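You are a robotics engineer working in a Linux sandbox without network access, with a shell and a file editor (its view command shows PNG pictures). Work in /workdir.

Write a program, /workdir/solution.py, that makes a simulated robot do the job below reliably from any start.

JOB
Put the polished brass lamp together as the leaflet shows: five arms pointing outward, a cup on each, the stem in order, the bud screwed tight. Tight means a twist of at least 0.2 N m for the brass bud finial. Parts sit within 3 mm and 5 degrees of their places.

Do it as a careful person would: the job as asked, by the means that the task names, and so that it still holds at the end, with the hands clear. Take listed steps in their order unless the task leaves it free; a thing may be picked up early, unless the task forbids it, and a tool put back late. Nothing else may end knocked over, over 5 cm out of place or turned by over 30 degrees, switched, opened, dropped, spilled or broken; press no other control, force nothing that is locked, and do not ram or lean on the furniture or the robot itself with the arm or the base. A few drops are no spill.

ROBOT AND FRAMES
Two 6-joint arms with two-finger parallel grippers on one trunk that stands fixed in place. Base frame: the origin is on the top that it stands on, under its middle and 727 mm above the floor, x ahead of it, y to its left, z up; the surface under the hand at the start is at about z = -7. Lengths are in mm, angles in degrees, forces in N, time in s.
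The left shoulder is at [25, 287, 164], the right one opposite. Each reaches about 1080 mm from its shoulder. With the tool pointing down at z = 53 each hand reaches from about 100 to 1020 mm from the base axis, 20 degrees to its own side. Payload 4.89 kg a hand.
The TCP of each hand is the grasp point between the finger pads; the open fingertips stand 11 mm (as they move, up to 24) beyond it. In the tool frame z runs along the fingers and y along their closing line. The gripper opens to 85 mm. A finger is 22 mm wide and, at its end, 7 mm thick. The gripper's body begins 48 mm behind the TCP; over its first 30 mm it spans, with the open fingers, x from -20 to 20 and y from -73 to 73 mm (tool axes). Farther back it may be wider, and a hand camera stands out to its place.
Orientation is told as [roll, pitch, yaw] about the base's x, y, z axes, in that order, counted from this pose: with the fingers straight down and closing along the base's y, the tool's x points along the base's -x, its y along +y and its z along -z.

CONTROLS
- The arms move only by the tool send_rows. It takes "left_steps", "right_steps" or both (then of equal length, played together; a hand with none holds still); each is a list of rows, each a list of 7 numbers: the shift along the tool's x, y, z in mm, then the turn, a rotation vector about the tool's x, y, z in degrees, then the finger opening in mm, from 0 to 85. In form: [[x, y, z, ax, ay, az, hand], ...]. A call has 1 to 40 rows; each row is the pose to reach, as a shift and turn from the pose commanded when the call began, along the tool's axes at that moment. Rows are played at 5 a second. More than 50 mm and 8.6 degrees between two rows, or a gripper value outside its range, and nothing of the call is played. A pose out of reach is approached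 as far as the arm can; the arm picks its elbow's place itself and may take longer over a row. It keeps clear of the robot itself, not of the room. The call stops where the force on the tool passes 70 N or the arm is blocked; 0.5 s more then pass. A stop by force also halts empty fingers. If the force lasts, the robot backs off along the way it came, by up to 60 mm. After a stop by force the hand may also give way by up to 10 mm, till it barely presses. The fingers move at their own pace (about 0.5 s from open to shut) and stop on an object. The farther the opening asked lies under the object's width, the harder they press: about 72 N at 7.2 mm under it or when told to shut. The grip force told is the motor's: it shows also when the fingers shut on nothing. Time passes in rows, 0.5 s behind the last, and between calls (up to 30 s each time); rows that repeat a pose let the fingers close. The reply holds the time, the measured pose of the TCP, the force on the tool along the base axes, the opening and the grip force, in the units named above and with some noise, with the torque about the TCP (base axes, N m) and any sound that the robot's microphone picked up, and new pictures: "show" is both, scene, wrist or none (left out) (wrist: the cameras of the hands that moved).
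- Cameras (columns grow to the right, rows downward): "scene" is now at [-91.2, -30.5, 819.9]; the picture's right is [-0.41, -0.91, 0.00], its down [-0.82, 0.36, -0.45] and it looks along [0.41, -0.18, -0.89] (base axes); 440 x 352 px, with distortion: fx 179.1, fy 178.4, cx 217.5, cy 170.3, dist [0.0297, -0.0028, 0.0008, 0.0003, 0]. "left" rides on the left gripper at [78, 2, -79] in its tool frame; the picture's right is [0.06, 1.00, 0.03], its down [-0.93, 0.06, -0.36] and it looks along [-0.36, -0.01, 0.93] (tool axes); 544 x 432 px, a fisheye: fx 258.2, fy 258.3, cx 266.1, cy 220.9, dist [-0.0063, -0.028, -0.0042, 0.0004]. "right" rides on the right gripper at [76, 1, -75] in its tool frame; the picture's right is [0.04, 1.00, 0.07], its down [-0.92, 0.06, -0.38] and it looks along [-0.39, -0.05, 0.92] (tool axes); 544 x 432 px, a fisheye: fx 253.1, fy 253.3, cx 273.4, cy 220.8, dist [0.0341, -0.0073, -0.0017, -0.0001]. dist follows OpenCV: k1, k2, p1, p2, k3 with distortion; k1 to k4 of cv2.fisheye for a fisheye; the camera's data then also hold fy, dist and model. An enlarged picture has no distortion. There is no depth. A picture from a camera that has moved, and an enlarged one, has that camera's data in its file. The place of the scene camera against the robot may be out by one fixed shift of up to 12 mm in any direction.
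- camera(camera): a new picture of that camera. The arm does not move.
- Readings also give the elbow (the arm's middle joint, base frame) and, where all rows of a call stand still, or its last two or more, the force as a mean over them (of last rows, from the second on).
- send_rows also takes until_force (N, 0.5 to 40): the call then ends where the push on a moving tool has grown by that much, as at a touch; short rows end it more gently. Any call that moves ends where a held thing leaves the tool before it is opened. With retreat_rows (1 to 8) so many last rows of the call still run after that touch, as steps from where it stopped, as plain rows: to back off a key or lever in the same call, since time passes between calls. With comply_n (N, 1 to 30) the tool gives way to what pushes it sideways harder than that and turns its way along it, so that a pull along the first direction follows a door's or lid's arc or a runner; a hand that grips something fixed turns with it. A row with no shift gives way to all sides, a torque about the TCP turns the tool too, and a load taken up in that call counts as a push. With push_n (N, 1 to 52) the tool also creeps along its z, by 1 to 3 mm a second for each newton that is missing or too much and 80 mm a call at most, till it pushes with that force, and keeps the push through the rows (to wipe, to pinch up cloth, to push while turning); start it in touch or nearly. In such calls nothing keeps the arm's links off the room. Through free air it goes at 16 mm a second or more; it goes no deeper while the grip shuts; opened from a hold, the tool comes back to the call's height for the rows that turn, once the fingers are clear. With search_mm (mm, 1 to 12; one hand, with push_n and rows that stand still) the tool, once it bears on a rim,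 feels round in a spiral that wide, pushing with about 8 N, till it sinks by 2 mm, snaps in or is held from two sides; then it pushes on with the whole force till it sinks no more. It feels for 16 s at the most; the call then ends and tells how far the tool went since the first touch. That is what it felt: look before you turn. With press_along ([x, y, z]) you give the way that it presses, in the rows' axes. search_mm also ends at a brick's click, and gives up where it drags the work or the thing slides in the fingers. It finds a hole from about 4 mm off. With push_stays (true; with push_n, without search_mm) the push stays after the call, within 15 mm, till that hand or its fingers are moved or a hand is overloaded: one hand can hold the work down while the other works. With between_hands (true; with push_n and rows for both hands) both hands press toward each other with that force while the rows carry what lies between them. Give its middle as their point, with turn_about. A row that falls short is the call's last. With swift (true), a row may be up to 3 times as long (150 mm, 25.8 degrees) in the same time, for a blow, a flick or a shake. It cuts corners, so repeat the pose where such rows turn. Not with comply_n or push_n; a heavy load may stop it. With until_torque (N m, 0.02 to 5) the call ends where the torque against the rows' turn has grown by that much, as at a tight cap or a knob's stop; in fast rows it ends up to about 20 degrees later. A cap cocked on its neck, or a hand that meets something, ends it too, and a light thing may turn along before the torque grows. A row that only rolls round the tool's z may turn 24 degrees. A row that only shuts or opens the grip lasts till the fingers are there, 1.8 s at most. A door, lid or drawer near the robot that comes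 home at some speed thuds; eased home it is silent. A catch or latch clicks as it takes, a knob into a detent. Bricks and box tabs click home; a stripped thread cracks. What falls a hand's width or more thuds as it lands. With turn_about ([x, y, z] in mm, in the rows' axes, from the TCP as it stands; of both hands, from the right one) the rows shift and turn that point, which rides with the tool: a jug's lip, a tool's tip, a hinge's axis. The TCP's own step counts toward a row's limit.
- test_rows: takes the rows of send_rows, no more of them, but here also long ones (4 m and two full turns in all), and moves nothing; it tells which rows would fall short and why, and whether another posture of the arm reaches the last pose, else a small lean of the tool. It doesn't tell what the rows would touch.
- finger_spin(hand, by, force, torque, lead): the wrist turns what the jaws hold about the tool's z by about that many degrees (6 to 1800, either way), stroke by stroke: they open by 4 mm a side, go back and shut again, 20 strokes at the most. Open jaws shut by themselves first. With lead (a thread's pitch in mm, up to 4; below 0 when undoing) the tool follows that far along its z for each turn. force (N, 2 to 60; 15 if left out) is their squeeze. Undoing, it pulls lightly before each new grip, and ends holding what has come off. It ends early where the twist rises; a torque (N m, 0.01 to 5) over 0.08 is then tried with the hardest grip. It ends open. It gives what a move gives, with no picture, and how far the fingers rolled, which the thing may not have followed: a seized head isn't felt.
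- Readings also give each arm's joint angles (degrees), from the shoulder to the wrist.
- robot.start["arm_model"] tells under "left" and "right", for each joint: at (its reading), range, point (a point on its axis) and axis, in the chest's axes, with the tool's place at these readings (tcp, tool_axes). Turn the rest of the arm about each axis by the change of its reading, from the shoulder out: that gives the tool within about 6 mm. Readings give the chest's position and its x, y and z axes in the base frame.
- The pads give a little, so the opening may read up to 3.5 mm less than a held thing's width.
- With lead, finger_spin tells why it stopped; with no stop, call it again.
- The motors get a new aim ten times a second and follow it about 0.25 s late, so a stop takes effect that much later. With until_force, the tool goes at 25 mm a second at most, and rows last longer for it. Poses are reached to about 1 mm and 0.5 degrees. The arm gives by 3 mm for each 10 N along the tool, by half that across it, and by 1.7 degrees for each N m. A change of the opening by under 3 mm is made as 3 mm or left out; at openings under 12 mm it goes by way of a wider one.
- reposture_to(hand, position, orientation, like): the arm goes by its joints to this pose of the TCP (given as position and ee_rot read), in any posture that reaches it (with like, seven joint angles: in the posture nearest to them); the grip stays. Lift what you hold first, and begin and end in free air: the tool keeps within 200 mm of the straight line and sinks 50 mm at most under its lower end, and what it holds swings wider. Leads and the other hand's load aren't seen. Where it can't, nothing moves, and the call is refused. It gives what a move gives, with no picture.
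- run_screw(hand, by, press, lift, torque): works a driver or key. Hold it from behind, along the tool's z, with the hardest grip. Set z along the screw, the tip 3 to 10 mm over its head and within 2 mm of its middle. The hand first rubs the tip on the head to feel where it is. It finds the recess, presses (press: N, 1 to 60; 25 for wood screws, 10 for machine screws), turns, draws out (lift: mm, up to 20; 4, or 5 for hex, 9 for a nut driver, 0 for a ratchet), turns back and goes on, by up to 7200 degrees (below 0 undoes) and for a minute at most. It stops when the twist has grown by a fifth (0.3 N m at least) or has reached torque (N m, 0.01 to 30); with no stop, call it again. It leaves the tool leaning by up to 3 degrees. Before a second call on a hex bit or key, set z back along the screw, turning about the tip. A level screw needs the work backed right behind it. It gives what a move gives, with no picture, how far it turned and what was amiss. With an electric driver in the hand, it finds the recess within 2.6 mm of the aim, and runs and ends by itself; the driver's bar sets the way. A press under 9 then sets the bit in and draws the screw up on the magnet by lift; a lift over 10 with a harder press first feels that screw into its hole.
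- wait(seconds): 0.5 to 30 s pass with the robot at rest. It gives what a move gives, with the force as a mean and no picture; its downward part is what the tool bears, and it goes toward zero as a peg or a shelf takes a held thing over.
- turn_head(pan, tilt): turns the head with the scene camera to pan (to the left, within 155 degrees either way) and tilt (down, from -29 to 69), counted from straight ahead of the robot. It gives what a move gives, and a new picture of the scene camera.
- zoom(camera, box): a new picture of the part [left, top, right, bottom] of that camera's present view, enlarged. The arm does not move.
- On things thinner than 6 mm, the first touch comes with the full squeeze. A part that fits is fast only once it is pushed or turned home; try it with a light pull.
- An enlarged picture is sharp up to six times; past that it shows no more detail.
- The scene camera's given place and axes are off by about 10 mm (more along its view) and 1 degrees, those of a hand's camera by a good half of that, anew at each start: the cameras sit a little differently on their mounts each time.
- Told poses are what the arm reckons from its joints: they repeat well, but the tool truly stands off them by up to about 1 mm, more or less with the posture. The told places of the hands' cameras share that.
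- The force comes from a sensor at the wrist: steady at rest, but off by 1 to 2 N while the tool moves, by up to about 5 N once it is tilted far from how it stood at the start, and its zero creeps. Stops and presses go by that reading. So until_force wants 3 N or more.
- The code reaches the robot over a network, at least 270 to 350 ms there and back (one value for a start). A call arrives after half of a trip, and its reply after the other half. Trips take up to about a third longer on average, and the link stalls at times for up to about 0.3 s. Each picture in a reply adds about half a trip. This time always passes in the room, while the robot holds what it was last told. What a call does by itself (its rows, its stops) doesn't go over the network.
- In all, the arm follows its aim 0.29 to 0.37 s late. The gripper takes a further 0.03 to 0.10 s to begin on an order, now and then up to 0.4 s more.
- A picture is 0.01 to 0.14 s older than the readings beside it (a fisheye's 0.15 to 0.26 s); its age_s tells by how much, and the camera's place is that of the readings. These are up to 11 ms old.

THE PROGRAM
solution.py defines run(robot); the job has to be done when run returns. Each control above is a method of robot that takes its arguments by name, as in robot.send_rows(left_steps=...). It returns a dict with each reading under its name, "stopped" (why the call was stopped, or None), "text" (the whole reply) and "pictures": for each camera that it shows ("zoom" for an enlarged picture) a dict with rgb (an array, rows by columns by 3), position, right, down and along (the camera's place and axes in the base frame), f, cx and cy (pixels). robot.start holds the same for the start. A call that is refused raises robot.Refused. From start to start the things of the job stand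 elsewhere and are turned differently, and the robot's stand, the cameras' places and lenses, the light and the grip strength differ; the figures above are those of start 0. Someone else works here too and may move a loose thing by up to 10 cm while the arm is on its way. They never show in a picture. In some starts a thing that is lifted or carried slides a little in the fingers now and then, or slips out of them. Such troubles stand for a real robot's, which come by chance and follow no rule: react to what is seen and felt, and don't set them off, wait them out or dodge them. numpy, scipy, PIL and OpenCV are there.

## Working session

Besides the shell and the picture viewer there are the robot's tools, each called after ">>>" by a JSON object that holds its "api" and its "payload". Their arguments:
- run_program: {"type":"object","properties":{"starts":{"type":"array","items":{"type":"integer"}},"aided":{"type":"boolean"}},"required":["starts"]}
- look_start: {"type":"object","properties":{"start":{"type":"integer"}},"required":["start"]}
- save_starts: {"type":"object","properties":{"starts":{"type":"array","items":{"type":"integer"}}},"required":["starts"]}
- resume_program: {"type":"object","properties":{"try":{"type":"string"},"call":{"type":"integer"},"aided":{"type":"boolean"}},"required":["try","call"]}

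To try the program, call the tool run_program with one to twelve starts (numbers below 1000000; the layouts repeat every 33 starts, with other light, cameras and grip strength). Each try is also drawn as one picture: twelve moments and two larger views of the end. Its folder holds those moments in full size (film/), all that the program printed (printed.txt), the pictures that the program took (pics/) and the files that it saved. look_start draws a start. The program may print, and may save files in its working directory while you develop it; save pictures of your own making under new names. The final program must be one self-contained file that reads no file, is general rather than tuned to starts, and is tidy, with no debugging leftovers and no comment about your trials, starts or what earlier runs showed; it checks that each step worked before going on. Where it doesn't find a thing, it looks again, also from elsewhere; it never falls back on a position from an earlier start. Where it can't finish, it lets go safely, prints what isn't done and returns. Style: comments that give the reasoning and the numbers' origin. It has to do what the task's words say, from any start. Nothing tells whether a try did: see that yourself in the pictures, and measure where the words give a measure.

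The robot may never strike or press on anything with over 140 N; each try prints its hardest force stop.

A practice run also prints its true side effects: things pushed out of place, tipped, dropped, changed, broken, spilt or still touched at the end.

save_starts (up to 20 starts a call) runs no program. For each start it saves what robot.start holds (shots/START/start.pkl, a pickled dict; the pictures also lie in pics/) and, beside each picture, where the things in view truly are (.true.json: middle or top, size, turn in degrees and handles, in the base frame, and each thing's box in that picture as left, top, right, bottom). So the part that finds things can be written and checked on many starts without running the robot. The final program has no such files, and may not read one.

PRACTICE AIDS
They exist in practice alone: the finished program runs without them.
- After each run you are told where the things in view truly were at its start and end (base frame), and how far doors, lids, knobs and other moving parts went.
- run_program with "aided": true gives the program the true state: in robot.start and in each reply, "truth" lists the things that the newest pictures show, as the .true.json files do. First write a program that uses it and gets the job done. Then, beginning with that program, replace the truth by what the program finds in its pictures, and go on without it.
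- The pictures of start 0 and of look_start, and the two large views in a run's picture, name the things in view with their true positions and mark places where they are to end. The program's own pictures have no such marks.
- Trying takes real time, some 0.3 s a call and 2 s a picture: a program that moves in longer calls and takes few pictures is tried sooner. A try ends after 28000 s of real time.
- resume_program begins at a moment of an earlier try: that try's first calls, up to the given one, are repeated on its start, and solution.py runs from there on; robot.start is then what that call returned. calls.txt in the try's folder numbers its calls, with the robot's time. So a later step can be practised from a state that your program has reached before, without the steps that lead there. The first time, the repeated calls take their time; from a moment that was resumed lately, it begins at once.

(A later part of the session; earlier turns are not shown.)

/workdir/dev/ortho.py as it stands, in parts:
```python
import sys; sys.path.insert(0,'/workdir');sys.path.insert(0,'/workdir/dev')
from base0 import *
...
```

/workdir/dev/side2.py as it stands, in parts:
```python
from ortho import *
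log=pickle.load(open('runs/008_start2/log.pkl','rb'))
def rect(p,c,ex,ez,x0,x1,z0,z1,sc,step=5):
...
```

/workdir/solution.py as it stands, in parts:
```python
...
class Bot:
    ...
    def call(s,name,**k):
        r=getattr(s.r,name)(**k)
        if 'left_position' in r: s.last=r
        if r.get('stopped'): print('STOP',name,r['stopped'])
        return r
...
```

View /workdir/pics/m0.png

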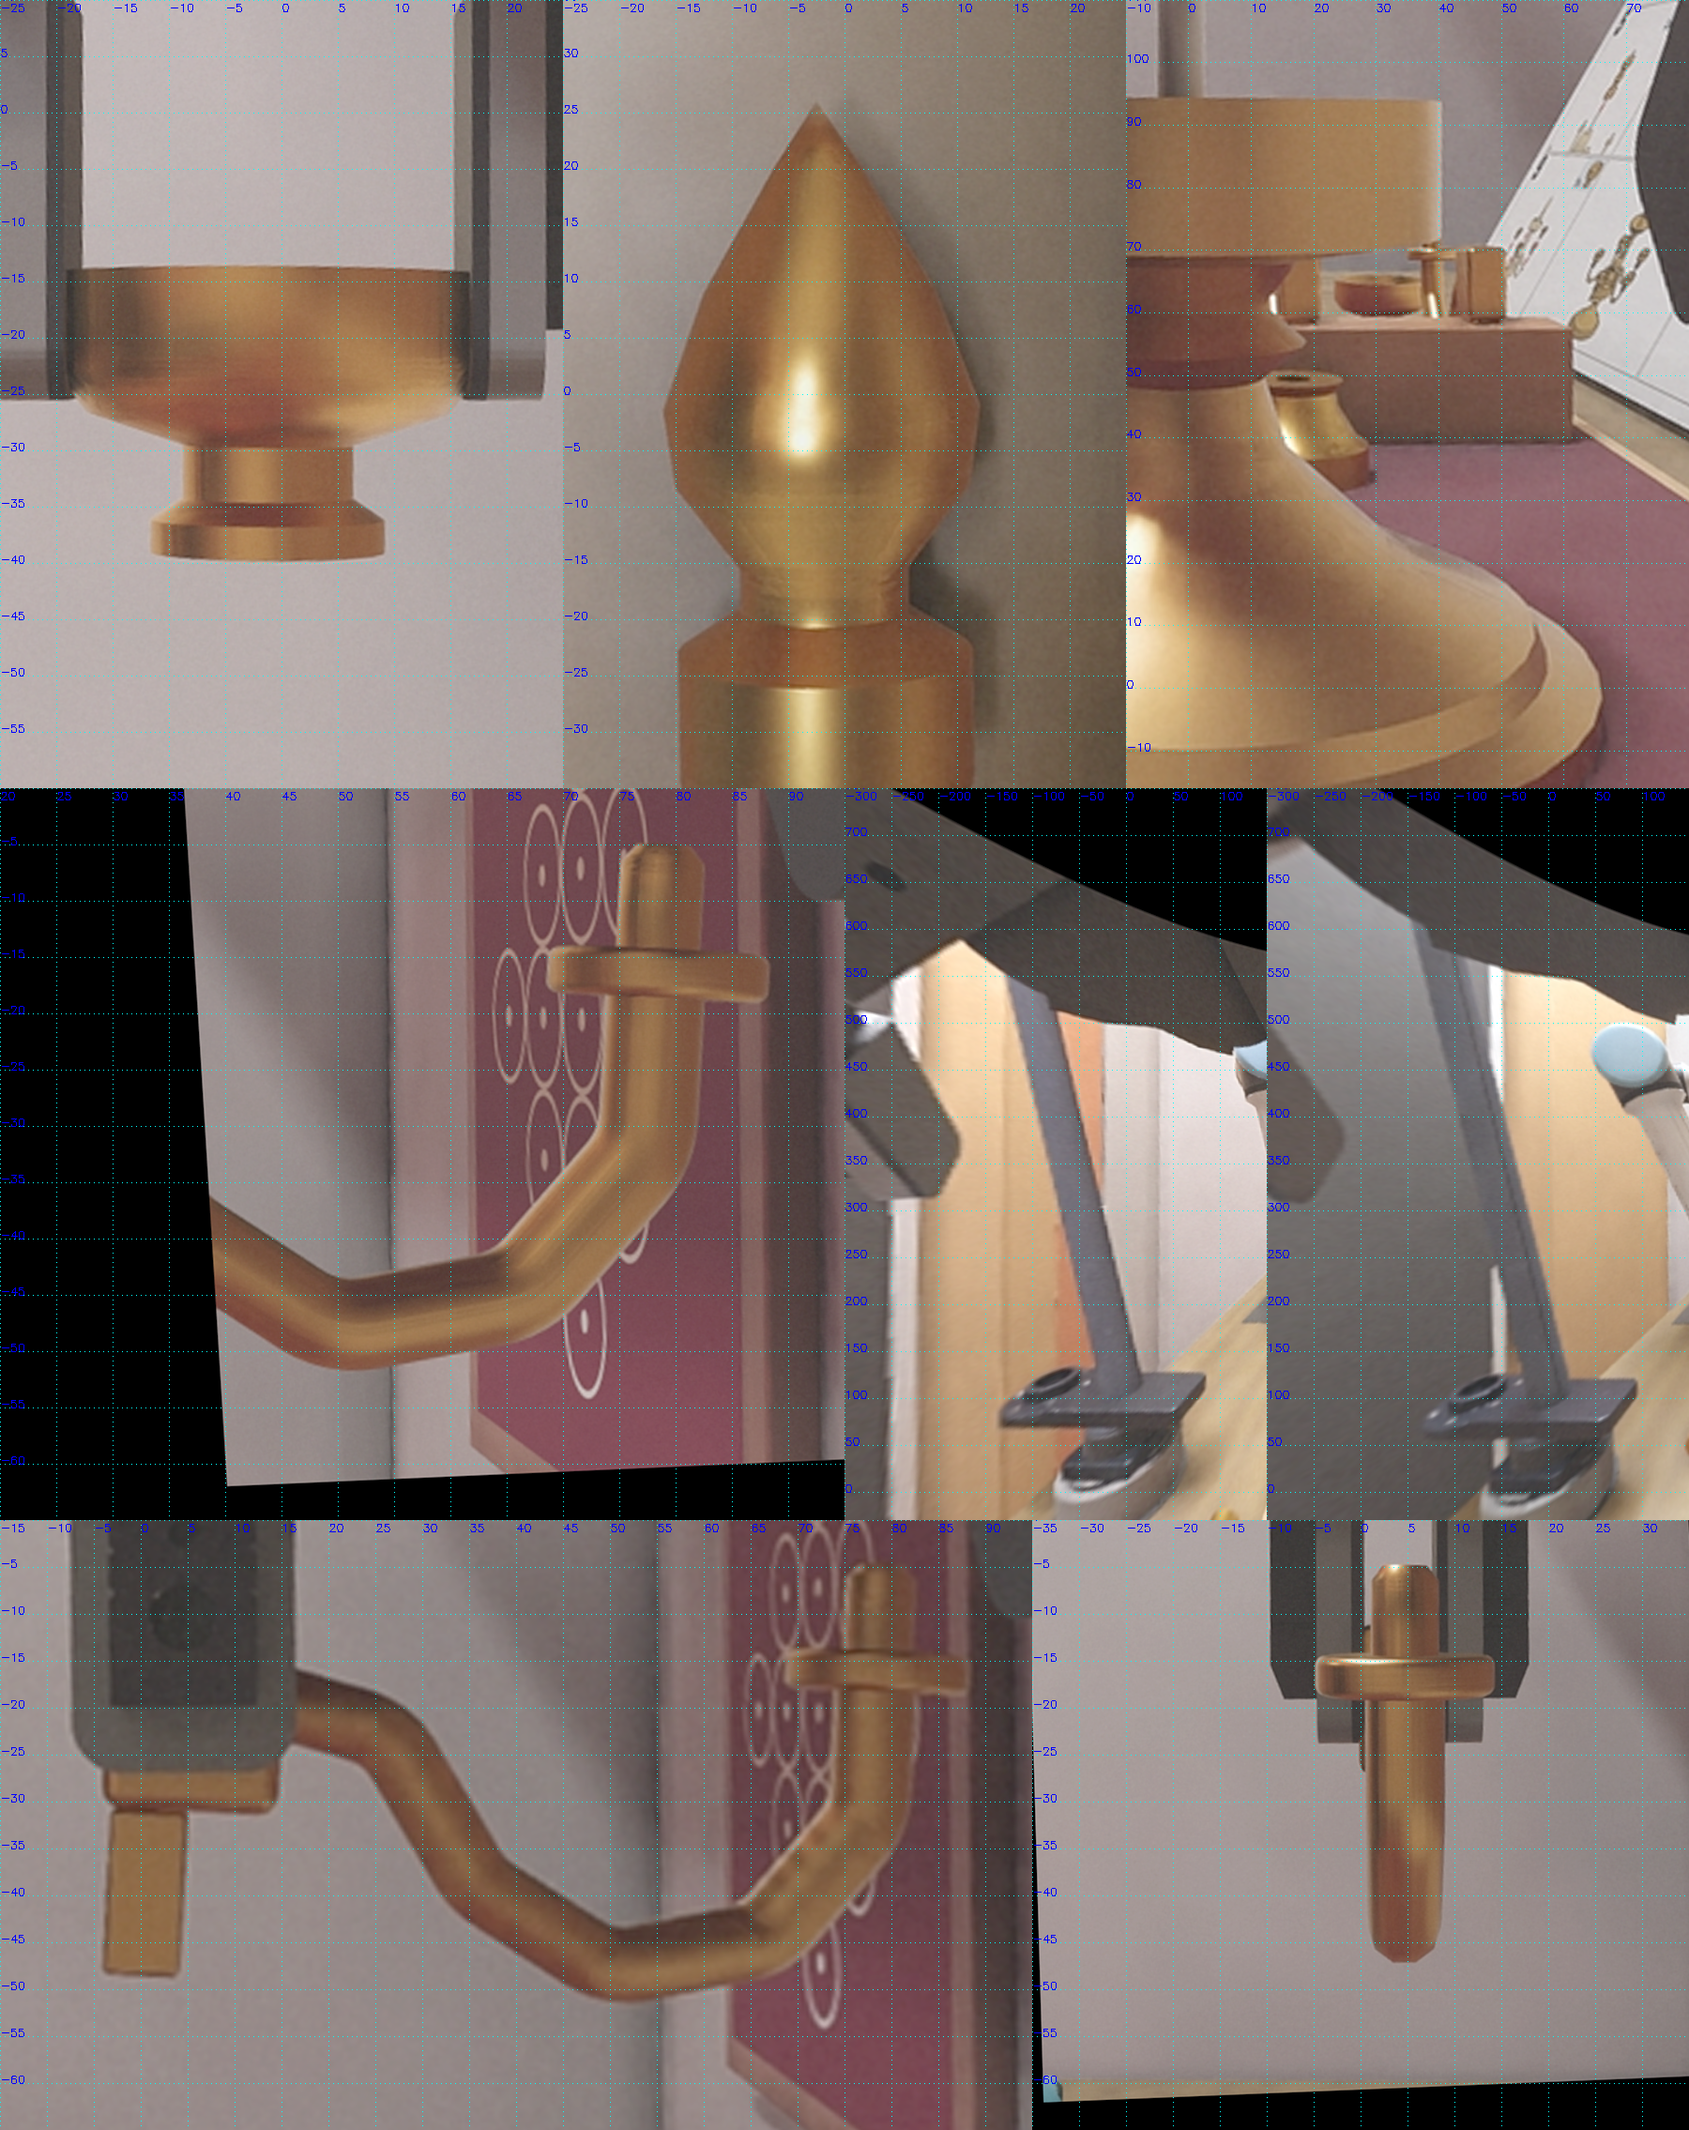

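```bash
mkdir -p /workdir/src; cd /workdir; cat > src/00_head.py <<'E'
"""Puts the brass branch lamp together as its leaflet shows."""
import itertools
from functools import cached_property

import cv2
import numpy as np
from scipy import ndimage
from scipy.spatial.transform import Rotation

# ----------------------------------------------------------------------------
# Geometry. Poses are 4 x 4 matrices in the base frame; mm and degrees.
# ----------------------------------------------------------------------------

EX, EY, UP = np.eye(3)
HANDS = ("left", "right")
DOWN = np.diag([-1.0, 1.0, -1.0])  # the tool's axes at roll = pitch = yaw = 0


def norm(v):
    return np.sqrt(np.einsum("...i,...i", v, v))


def unit(v):
    v = np.asarray(v, float)
    return v / np.maximum(norm(v), 1e-9)[..., None]


def rot(vector):
    return Rotation.from_rotvec(np.array(vector, float), degrees=True).as_matrix()


def rotvec(matrix):
    return Rotation.from_matrix(matrix).as_rotvec(degrees=True)


def pose(position=(0, 0, 0), axes=np.eye(3)):
    """One pose, or a stack of them if either argument is a stack."""
    position = np.asarray(position, float)
    T = np.zeros(np.broadcast_shapes(position.shape[:-1], axes.shape[:-2]) + (4, 4))
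    T[..., :3, :3], T[..., :3, 3], T[..., 3, 3] = axes, position, 1
    return T


def apply(T, points):
    return np.asarray(points, float) @ T[:3, :3].T + T[:3, 3]


def into(T, points):
    """The points as seen from the frame T."""
    return (np.asarray(points, float) - T[:3, 3]) @ T[:3, :3]


def axes_along(z, x=None):
    """Axes with the given z, and with x as near to the given one as can be."""
    z = unit(z)
    if x is None:
        x = EX if abs(z[0]) < 0.9 else EY
    y = unit(np.cross(z, x))
    return np.stack([np.cross(y, z), y, z], -1)


def angle(a, b):
    return np.degrees(np.arccos(np.clip(np.sum(unit(a) * unit(b), -1), -1, 1)))


def heading(v):
    return np.degrees(np.arctan2(v[..., 1], v[..., 0]))


def grid(xs, ys, z=0.0):
    x, y = np.meshgrid(xs, ys, indexing="ij")
    return np.stack([x, y, np.full(x.shape, float(z))], -1)


def box_distance(points, low, high):
    """Signed distance from an axis-aligned box."""
    d = np.maximum(np.asarray(low) - points, points - np.asarray(high))
    return norm(np.maximum(d, 0)) + np.minimum(d.max(-1), 0)


def segment_distance(points, a, b):
    a, b = np.asarray(a, float), np.asarray(b, float)
    t = np.clip((points - a) @ (b - a) / ((b - a) @ (b - a)), 0, 1)
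    return norm(points - a - t[..., None] * (b - a))


inv = np.linalg.inv
E
cat > src/10_shapes.py <<'E'

# ----------------------------------------------------------------------------
# The lamp's parts. Each shape tells its signed distance (for clearance and for
# what hides what) and the edges that a camera at `eye` would see of it.
# ----------------------------------------------------------------------------


def along_line(a, b, spacing):
    """Evenly spaced edge samples from a to b, as rows of point and tangent."""
    n = max(1, round(norm(b - a) / spacing))
    t = (np.arange(n)[:, None] + 0.5) / n
    return np.hstack([a + t * (b - a), np.tile(unit(b - a), (n, 1))])


class Turned:
    """A solid of revolution about z, from its section as (radius, height)."""

    CELL = 0.2     # mm; resolution of the distance table
    CREASE = 42    # polished brass shows no line where the section bends less

    def __init__(self, section, spacing=2.0, at=(0, 0, 0)):
        self.section, self.spacing, self.at = np.array(section, float), spacing, np.array(at, float)
        step = unit(np.roll(self.section, -1, 0) - self.section)
        self.normals = np.c_[step[:, 1], -step[:, 0]]
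        self.sharp = angle(step, np.roll(step, 1, 0)) > self.CREASE
        counts = [max(16, round(2 * np.pi * r / spacing)) if r else 0 for r, _ in self.section]
        self.corner = np.repeat(np.arange(len(counts)), counts)
        turn = np.concatenate([np.linspace(0, 2 * np.pi, n, endpoint=False) for n in counts])
        (r, z), c, s = self.section[self.corner].T, np.cos(turn), np.sin(turn)
        self.outward = np.c_[c, s]
        self.rings = np.c_[r * c, r * s, z, -s, c, 0 * z]
        self.low = np.array([0, self.section[:, 1].min() - 20])
        self.high = self.section.max(0) + 20

    @cached_property
    def table(self):
        solid = np.zeros(np.ceil((self.high - self.low) / self.CELL).astype(int)[::-1] + 1, np.uint8)
        cv2.fillPoly(solid, [np.round((self.section - self.low) / self.CELL).astype(np.int32)], 1)
        depth = np.maximum(ndimage.distance_transform_edt(solid) - 1, 0)
        return (ndimage.distance_transform_edt(1 - solid) - depth) * self.CELL

    def distance(self, points):
        p = points - self.at
        r, z = np.hypot(p[..., 0], p[..., 1]), p[..., 2]
        rc, zc = np.minimum(r, self.high[0]), np.clip(z, self.low[1], self.high[1])
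        near = self.table[((zc - self.low[1]) / self.CELL + 0.5).astype(int), (rc / self.CELL + 0.5).astype(int)]
        far = np.hypot(np.maximum(r - self.high[0] + 20, 0),
                       np.maximum(np.maximum(self.low[1] - z, z - self.high[1]) + 20, 0))
        return np.where(far > 20, np.maximum(near, far), near)

    def edges(self, eye):
        eye = eye - self.at
        (r, z), (nr, nz) = self.section.T, self.normals.T
        offset = nz * (eye[2] - z) - nr * r   # a face is seen where offset + nr * reach > 0
        reach = self.outward @ eye[:2]
        after, before = (offset[i] + nr[i] * reach > 0 for i in (self.corner, self.corner - 1))
        rows = [self.rings[(after != before) | (after & self.sharp[self.corner])]]
        rho = np.hypot(eye[0], eye[1])
        for i in np.flatnonzero(np.abs(offset[:-1]) < np.abs(nr[:-1]) * rho):
            for side in (1, -1):   # the two lines where a cone turns away from the eye
                turn = np.arctan2(eye[1], eye[0]) + side * np.arccos(-offset[i] / (nr[i] * rho))
                ends = [np.array([r[k] * np.cos(turn), r[k] * np.sin(turn), z[k]]) for k in (i, i + 1)]
                rows.append(along_line(*ends, self.spacing))
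        return np.vstack(rows) + np.r_[self.at, 0, 0, 0]


class Block:
    def __init__(self, low, high):
        self.low, self.high = np.array(low, float), np.array(high, float)
        corners = np.array(list(itertools.product(*zip(self.low, self.high))))
        self.lines = np.vstack([along_line(a, b, 2.0) for a, b in itertools.combinations(corners, 2)
                                if np.count_nonzero(a - b) == 1])

    def distance(self, points):
        return box_distance(points, self.low, self.high)

    def edges(self, eye):
        return self.lines


class Tube:
    def __init__(self, a, b, radius):
        self.a, self.b, self.radius = np.array(a, float), np.array(b, float), radius
        self.line = along_line(self.a, self.b, 2.5)

    def distance(self, points):
        return segment_distance(points, self.a, self.b) - self.radius

    def edges(self, eye):
        side = np.r_[self.radius * unit(np.cross(self.b - self.a, eye - self.a)), 0, 0, 0]
        return np.vstack([self.line + side, self.line - side])


class Outline:
    """A closed line on a face, such as the mouth of a socket."""

    def __init__(self, corners, spacing):
        self.lines = np.vstack([along_line(a, b, spacing) for a, b in zip(corners, np.roll(corners, -1, 0))])

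    def edges(self, eye):
        return self.lines


class Shape:
    """A part: its solids, the lines on them, and a ball (centre, radius) round it."""

    def __init__(self, name, centre, radius, solids, outlines=()):
        self.name, self.centre, self.radius = name, np.array(centre, float), radius
        self.solids, self.outlines = solids, list(outlines)
        self.march = 0.7 + 1.8 * radius * np.linspace(0, 1, 22 + int(radius / 3)) ** 1.7

    def distance(self, points):
        return np.min([s.distance(points) for s in self.solids], 0)

    def edges(self, eye):
        """Points and tangents of the edges that the part itself doesn't hide."""
        rows = np.vstack([s.edges(eye) for s in self.solids + self.outlines])
        rays = rows[:, None, :3] + self.march[:, None] * unit(eye - rows[:, :3])[:, None]
        rows = rows[self.distance(rays).min(1) > -0.3]
        return rows[:, :3], rows[:, 3:]


def turned_part(name, section):
    section = np.array(section, float)
    centre = section[:, 1].max() / 2
    return Shape(name, (0, 0, centre), norm(section - (0, centre)).max(), [Turned(section)])


# Sections measured on enlarged side views. Each part's origin is the middle of
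# the face that it stands on in the finished lamp.
BORE = 4.7
BELL = turned_part("bell", [(BORE, 0), (20, 0), (20, 8), (15, 13), (11.5, 22), (13.5, 24), (13.5, 26), (BORE, 26)])
BALL = turned_part("ball", [(BORE, 0), (11, 0), (16, 4), (19, 10), (19, 18), (16, 24), (11, 28), (BORE, 28)])
COLUMN = turned_part("column", [(BORE, 0), (15, 0), (15, 8), (10, 11), (10, 22), (13, 26), (10, 30), (10, 41),
                                (15, 44), (15, 52), (BORE, 52)])
BOWL = turned_part("bowl", [(BORE, 0), (17, 0), (17, 3), (33, 5.5), (45, 16), (48, 18), (44, 18), (32, 8.5),
                            (10, 6), (10, 34), (BORE, 34)])
COLLAR = turned_part("collar", [(BORE, 0), (11, 0), (16, 3), (16, 13), (11, 16), (BORE, 16)])
BUD = turned_part("bud", [(0, 13), (4.2, 13), (4.2, 0), (13.3, 0), (13.3, 13), (7.6, 17), (7.6, 21), (13, 28),
                          (14.3, 35), (11, 45), (5, 55.5), (0, 63)])
CUP = turned_part("cup", [(0, 10), (4, 10), (4, 0), (10.5, 0), (10.5, 3), (7.6, 5), (7.6, 10), (16.5, 13),
                          (19, 16), (20, 26), (18, 26), (17, 17), (0, 17)])

# The foot: a hub with five square sockets, and the rod with its threaded tip.
HUB_TOP, ROD_TOP, SOCKET_RING, SOCKET = 95.0, 266.6, 28.0, 8.8
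FOOT = Shape("foot", (0, 0, 95), 120, [Turned(
    [(0, 0), (68, 0), (68, 5), (60, 8), (58, 12), (44, 18), (30, 26), (17, 38), (14, 50), (20, 55), (14, 62),
     (18, 70), (42, 70), (42, HUB_TOP), (4, HUB_TOP), (4, ROD_TOP - 1.2), (3, ROD_TOP), (0, ROD_TOP)], 3.0)],
    [Outline(apply(pose(axes=rot(72 * k * UP)) @ pose((SOCKET_RING, 0, HUB_TOP)),
                   SOCKET / 2 * np.array([(1, 1, 0), (-1, 1, 0), (-1, -1, 0), (1, -1, 0)])), 1.5)
     for k in range(5)])

# One of the lamp's five arms, called a branch here to tell it from the robot's:
# a square peg under a block, a bent tube, and a plate with a pin for the cup.
# Its origin is the root of the peg, and x points outward.
PIN = np.array([74.5, 0, 20])
BENDS = [(12.4, 0, 11.7), (24.7, 0, 9.4), (34.2, 0, -6.2), (48.7, 0, -14), (64, 0, -10.6), (74.5, 0, 1.6),
         (74.5, 0, 17)]
BRANCH = Shape("arm", (39.5, 0, 5.5), 50, [
    Block((-3.8, -3.8, -17), (3.8, 3.8, 0)), Block((-4.5, -6, 0), (13.5, 6, 20)),
    Turned([(0, -4), (9.2, -4), (9.2, 0), (3.4, 0), (3.4, 8), (2.4, 9), (0, 9)], 1.5, PIN),
    *(Tube(a, b, 3.8) for a, b in zip(BENDS, BENDS[1:]))])
E
cat > src/20_vision.py <<'E'

# ----------------------------------------------------------------------------
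# Seeing. Polished brass mirrors the mat and the room, so its colour says
# little; parts are known by their edges, and placed by fitting their shapes.
# ----------------------------------------------------------------------------


def sample(image, uv):
    """Bilinear look-up of an image at an (n, m, 2) array of pixels."""
    return cv2.remap(image, uv.astype(np.float32), None, cv2.INTER_LINEAR)


class View:
    """A picture with its camera. `mount` corrects the camera's told place."""

    BINS = 12   # edge directions that the coarse search tells apart

    def __init__(self, picture, mount=np.eye(4), hides=None):
        self.picture, self.rgb = picture, picture["rgb"]
        self.told = pose(picture["position"], axes_along(picture["along"], picture["right"]))
        self.T = self.told @ mount
        self.size = np.array(self.rgb.shape[1::-1])
        self.focal = np.array([picture["f"], picture.get("fy", picture["f"])])
        self.middle = np.array([picture["cx"], picture["cy"]])
        self.hides = hides   # tells which points other things keep from the camera

    @property
    def eye(self):
        return self.T[:3, 3]

    def pixels(self, p):
        """Pixels of points in the camera's own frame, after OpenCV's lens models."""
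        model = self.picture.get("model")
        if model == "fisheye":
            r = np.hypot(p[..., 0], p[..., 1]) + 1e-9
            t = np.arctan2(r, p[..., 2])
            bent = t * np.polyval([*self.picture["dist"][::-1], 1], t * t)
            xy = p[..., :2] * np.where(t < 1.0, bent / r, 99)[..., None]   # black beyond 1 rad
        else:
            xy = p[..., :2] / np.maximum(p[..., 2:], 1e-3)
            if model:
                k1, k2 = self.picture["dist"][:2]   # the other terms are under a pixel
                r2 = np.minimum(np.sum(xy * xy, -1, keepdims=True), 4)
                xy = xy * (1 + k1 * r2 + k2 * r2 * r2)
        return xy * self.focal + self.middle

    def project(self, points):
        return self.pixels(into(self.T, points))

    def within(self, uv, border=3):
        return np.all((uv > border) & (uv < self.size - 1 - border), -1)

    def scale(self, point):
        """Pixels to the millimetre at a point."""
        p = into(self.T, point)
        return self.focal[0] / max(norm(p) if self.picture.get("model") == "fisheye" else p[2], 1)

    @cached_property
    def channels(self):
        """Log brightness and two log colour ratios: a shadow changes only the first."""
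        r, g, b = np.log(cv2.GaussianBlur(self.rgb.astype(np.float32), (0, 0), 0.8) + 16).transpose(2, 0, 1)
        return np.dstack([(r + g + b) / 3, 1.5 * (r - g), 1.5 * (g - b)])

    @cached_property
    def gradient(self):
        """The channels' slopes along columns and rows, in units of the grain."""
        gx, gy = (cv2.Sobel(self.channels, cv2.CV_32F, *d, scale=1 / 8) for d in ((1, 0), (0, 1)))
        grain = max(np.median(np.sqrt((gx * gx + gy * gy).sum(-1))[::4, ::4]), 0.003)
        return gx / grain, gy / grain

    def edges_of(self, shape, T):
        """The shape's edge points in view (in its own frame), their pixels and image normals."""
        local, tangents = shape.edges(into(T, self.eye))
        points = apply(T, local)
        uv = self.project(points)
        seen = self.within(uv)
        if self.hides and seen.any():
            seen[seen] = ~self.hides(self.eye, points[seen])
        d = self.project(points + 0.1 * tangents @ T[:3, :3].T) - uv
        seen &= norm(d) > 0.02 * self.scale(T[:3, 3])   # not seen end on
        d = unit(d[seen])
        return local[seen], uv[seen], np.c_[d[:, 1], -d[:, 0]]

    def nearest_edges(self, uv, normals, reach):
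        """For each pixel the offset along its normal to a like-directed edge, and its clarity (0 to 1)."""
        steps = np.arange(-int(reach) - 2, int(reach) + 3)
        at = uv[:, None] + steps[:, None] * normals[:, None]
        side = 1.5 * np.c_[normals[:, 1], -normals[:, 0]][:, None]
        gx, gy = (sum(sample(g, at + k * side) for k in (-1, 0, 1)) / 3 for g in self.gradient)
        nx, ny = normals.T[:, :, None, None]
        strength = np.maximum(norm(gx * nx + gy * ny) - 1.5 * norm(gx * ny - gy * nx), 0)
        a, b, c = strength[:, :-2], strength[:, 1:-1], strength[:, 2:]
        clarity = b * b / (b * b + 4) * ((b >= a) & (b > c))
        best = np.argmax(clarity * b ** 0.3 * np.exp(-(steps[1:-1] / reach) ** 2), 1)
        a, b, c, clarity = (x[np.arange(len(uv)), best] for x in (a, b, c, clarity))
        return steps[best + 1] + np.clip(0.5 * (c - a) / np.maximum(2 * b - a - c, 1e-6), -1, 1), clarity


def nudge(T, step, centre=np.zeros(3)):
    """T shifted by step[:3] and turned by step[3:] about `centre`, all in its own axes."""
    return T @ pose(centre + step[:3], rot(step[3:])) @ pose(-centre)


def edge_equations(view, shape, T, reach):
    """Linear equations that pull a shape's edges onto the picture's, looking `reach` mm either way.

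    Gives the slopes for a nudge of the part and for one of the camera, the offsets
    (all in mm at the part), and each edge point's support between 0 and 1.
    """
    local, uv, normals = view.edges_of(shape, T)
    if not len(uv):
        return np.zeros((0, 6)), np.zeros((0, 6)), np.zeros(0), np.zeros(0)
    seen_from = inv(view.T) @ T
    p = apply(seen_from, local)
    slope = np.stack([np.sum((view.pixels(p + 0.01 * e) - uv) * normals, -1) for e in np.eye(3)], -1) / 0.01
    scale = np.median(norm(slope))
    reach = max(reach * scale, 1.5)
    offset, clarity = view.nearest_edges(uv, normals, reach)
    support = clarity * np.maximum(1 - (offset / (1.2 * reach)) ** 2, 0) ** 2
    slope /= scale
    own = slope @ seen_from[:3, :3]
    return (np.c_[own, np.radians(np.cross(local - shape.centre, own))],
            -np.c_[slope, np.radians(np.cross(p, slope))], offset / scale, support)


def solve(slopes, offsets, weights, stiffness, slack=0):
    """Weighted least squares, with springs that hold each unknown to `slack`."""
    return np.linalg.solve(slopes.T @ (slopes * weights[:, None]) + np.diag(stiffness),
                           slopes.T @ (offsets * weights) + stiffness * slack)


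def fit(shape, T, views, reaches, doubt):
    """Refines a pose. `doubt` is how far it may be out: mm along, degrees about its axes.

    Gives the pose and the support of each edge point.
    """
    stiffness, gone = 1 / np.maximum(doubt, 1e-4) ** 2, np.zeros(6)
    for reach in reaches:
        slopes, _, offsets, support = map(np.concatenate, zip(*(edge_equations(v, shape, T, reach) for v in views)))
        # Neighbouring edge points err together, so each counts as good to `reach` only.
        step = solve(slopes, offsets, support / reach ** 2, stiffness, -gone)
        T, gone = nudge(T, step, shape.centre), gone + step
    return T, support
E
cat > build.sh <<'E'
cd /workdir; cat src/*.py > dev/lamp.py; cat dev/lamp.py $@ > solution.py
E
cat > dev/util.py <<'E'
import sys,pickle,glob,time; sys.path.insert(0,'/workdir/dev');sys.path.insert(0,'/workdir')
from lamp import *
np.set_printoptions(precision=2,suppress=True,linewidth=170)
def draw(v,items,sc=1,text=''):
    im=cv2.resize(v.rgb,None,fx=sc,fy=sc,interpolation=cv2.INTER_CUBIC).copy()
    for shape,T in items:
        _,uv,n=v.edges_of(shape,T);s=edge_equations(v,shape,T,0.6)[3]
        for p,w in zip(uv,s): cv2.circle(im,tuple(int(x) for x in np.round(((p+.5)*sc-.5)*16)),12,(int(255*(1-w)),int(255*w),255 if w<.3 else 0),-1,cv2.LINE_AA,4)
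    for i,t in enumerate(text.split('\n')): cv2.putText(im,t,(3,14+14*i),0,.45,(255,255,255),1,cv2.LINE_AA)
    return im
def tile(ims,cols,out='/workdir/pics/m0.png'):
    h=max(i.shape[0] for i in ims);w=max(i.shape[1] for i in ims);W=np.zeros((h*((len(ims)+cols-1)//cols),w*cols,3),'u1')
    for k,i in enumerate(ims): W[k//cols*h:k//cols*h+i.shape[0],k%cols*w:k%cols*w+i.shape[1]]=i
    cv2.imwrite(out,W[...,::-1])
E
cat > dev/t1.py <<'E'
from util import *
log=pickle.load(open('runs/008_start2/log.pkl','rb'))
print({k:v for k,v in log[0]['pic'].items() if k!='rgb'})
ims=[]
for h in HANDS:
    E=[e for e in log if e['hand']==h and e['tag'] in('hub','tip')]
    if h=='right': E=E[2:12]
    V=[View(e['pic']) for e in E]
    T=pose([325,-5,8.3],rot(-80*UP));M=np.eye(4);t=time.time()
    for reach in (10,10,8,6,5,4,3,2,1.5,1,1,.7,.7):
        for v in V: v.T=v.told@M
        a,b,o,s=map(np.concatenate,zip(*(edge_equations(v,FOOT,T,reach) for v in V)))
        st=solve(np.c_[a,b],o,s/reach**2,1/np.array([20,20,20,1e-3,1e-3,20,10,10,10,1,1,1.])**2)
        T=nudge(T,st[:6],FOOT.centre);M=nudge(M,st[6:])
    print(h,time.time()-t,T[:3,3],heading(T[:,0]),M[:3,3],rotvec(M[:3,:3]),s.mean())
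    for k in range(0,len(V),2):
        T2,s=fit(FOOT,T,V[k:k+2],(1.5,1,.7,.5,.5,.5),[5,5,5,2,2,5]);print('  ',T2[:3,3]-T[:3,3],rotvec(T2[:3,:3]@T[:3,:3].T),s.mean(), 'tip',apply(T2,[0,0,266])-apply(T,[0,0,266]))
        ims+=[draw(v,[(FOOT,T2)]) for v in V[k:k+2]]
tile(ims[:12],4)
E
sh build.sh; python3 dev/t1.py
```

```text
{'position': array([ 322.7, -240.6,   99.6]), 'right': array([-1.  ,  0.01, -0.07]), 'down': array([-0.07,  0.32,  0.95]), 'along': array([ 0.03,  0.95, -0.32]), 'f': 704.1, 'cx': 274.4, 'cy': 13.7, 'age_s': 0.18}
left 0.8178138732910156 [325.39  -5.88  10.14] -98.04239888314957 [-4.07  0.27  5.92] [-0.49 -0.1  -0.37] 0.5178276817750499
   [-0.08  0.63 -0.49] [ 0.96 -0.05  0.16] 0.43507219997865904 tip [-0.32 -3.83 -0.53]
   [-0.26  0.38 -0.12] [ 0.27  0.3  -0.02] 0.5016404015947322 tip [ 1.12 -0.88 -0.13]
   [ 0.12  0.09 -0.9 ] [ 0.04 -0.04 -0.09] 0.5595624514048095 tip [-0.06 -0.11 -0.9 ]
   [-0.15 -0.1  -0.76] [-0.07  0.21  0.23] 0.5405928549684343 tip [ 0.84  0.25 -0.76]
   [-0.11 -0.06 -0.79] [-0.04  0.57  0.03] 0.4896522282042875 tip [ 2.56  0.11 -0.81]
right 0.8055341243743896 [324.8   -5.4    9.77] -81.44074612773572 [ -2.05  -1.01 -13.43] [-0.21  0.05 -0.16] 0.48199952303894844
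   [ 0.16  0.11 -0.5 ] [-0.15  0.02  0.22] 0.382134166761727 tip [ 0.23  0.82 -0.5 ]
   [ 0.05  0.16 -0.88] [ 0.13 -0.23  0.86] 0.48149820214212635 tip [-1.04 -0.45 -0.88]
   [-0.12  0.19 -0.62] [-0.03  0.04 -0.32] 0.5451609122121911 tip [ 0.06  0.3  -0.62]
   [-0.08 -0.17 -0.22] [0.02 0.24 0.1 ] 0.5189658352392206 tip [ 1.02 -0.28 -0.22]
   [-0.04 -0.06 -0.52] [ 0.01 -0.05 -0.3 ] 0.4363747408211737 tip [-0.29 -0.09 -0.52]
```

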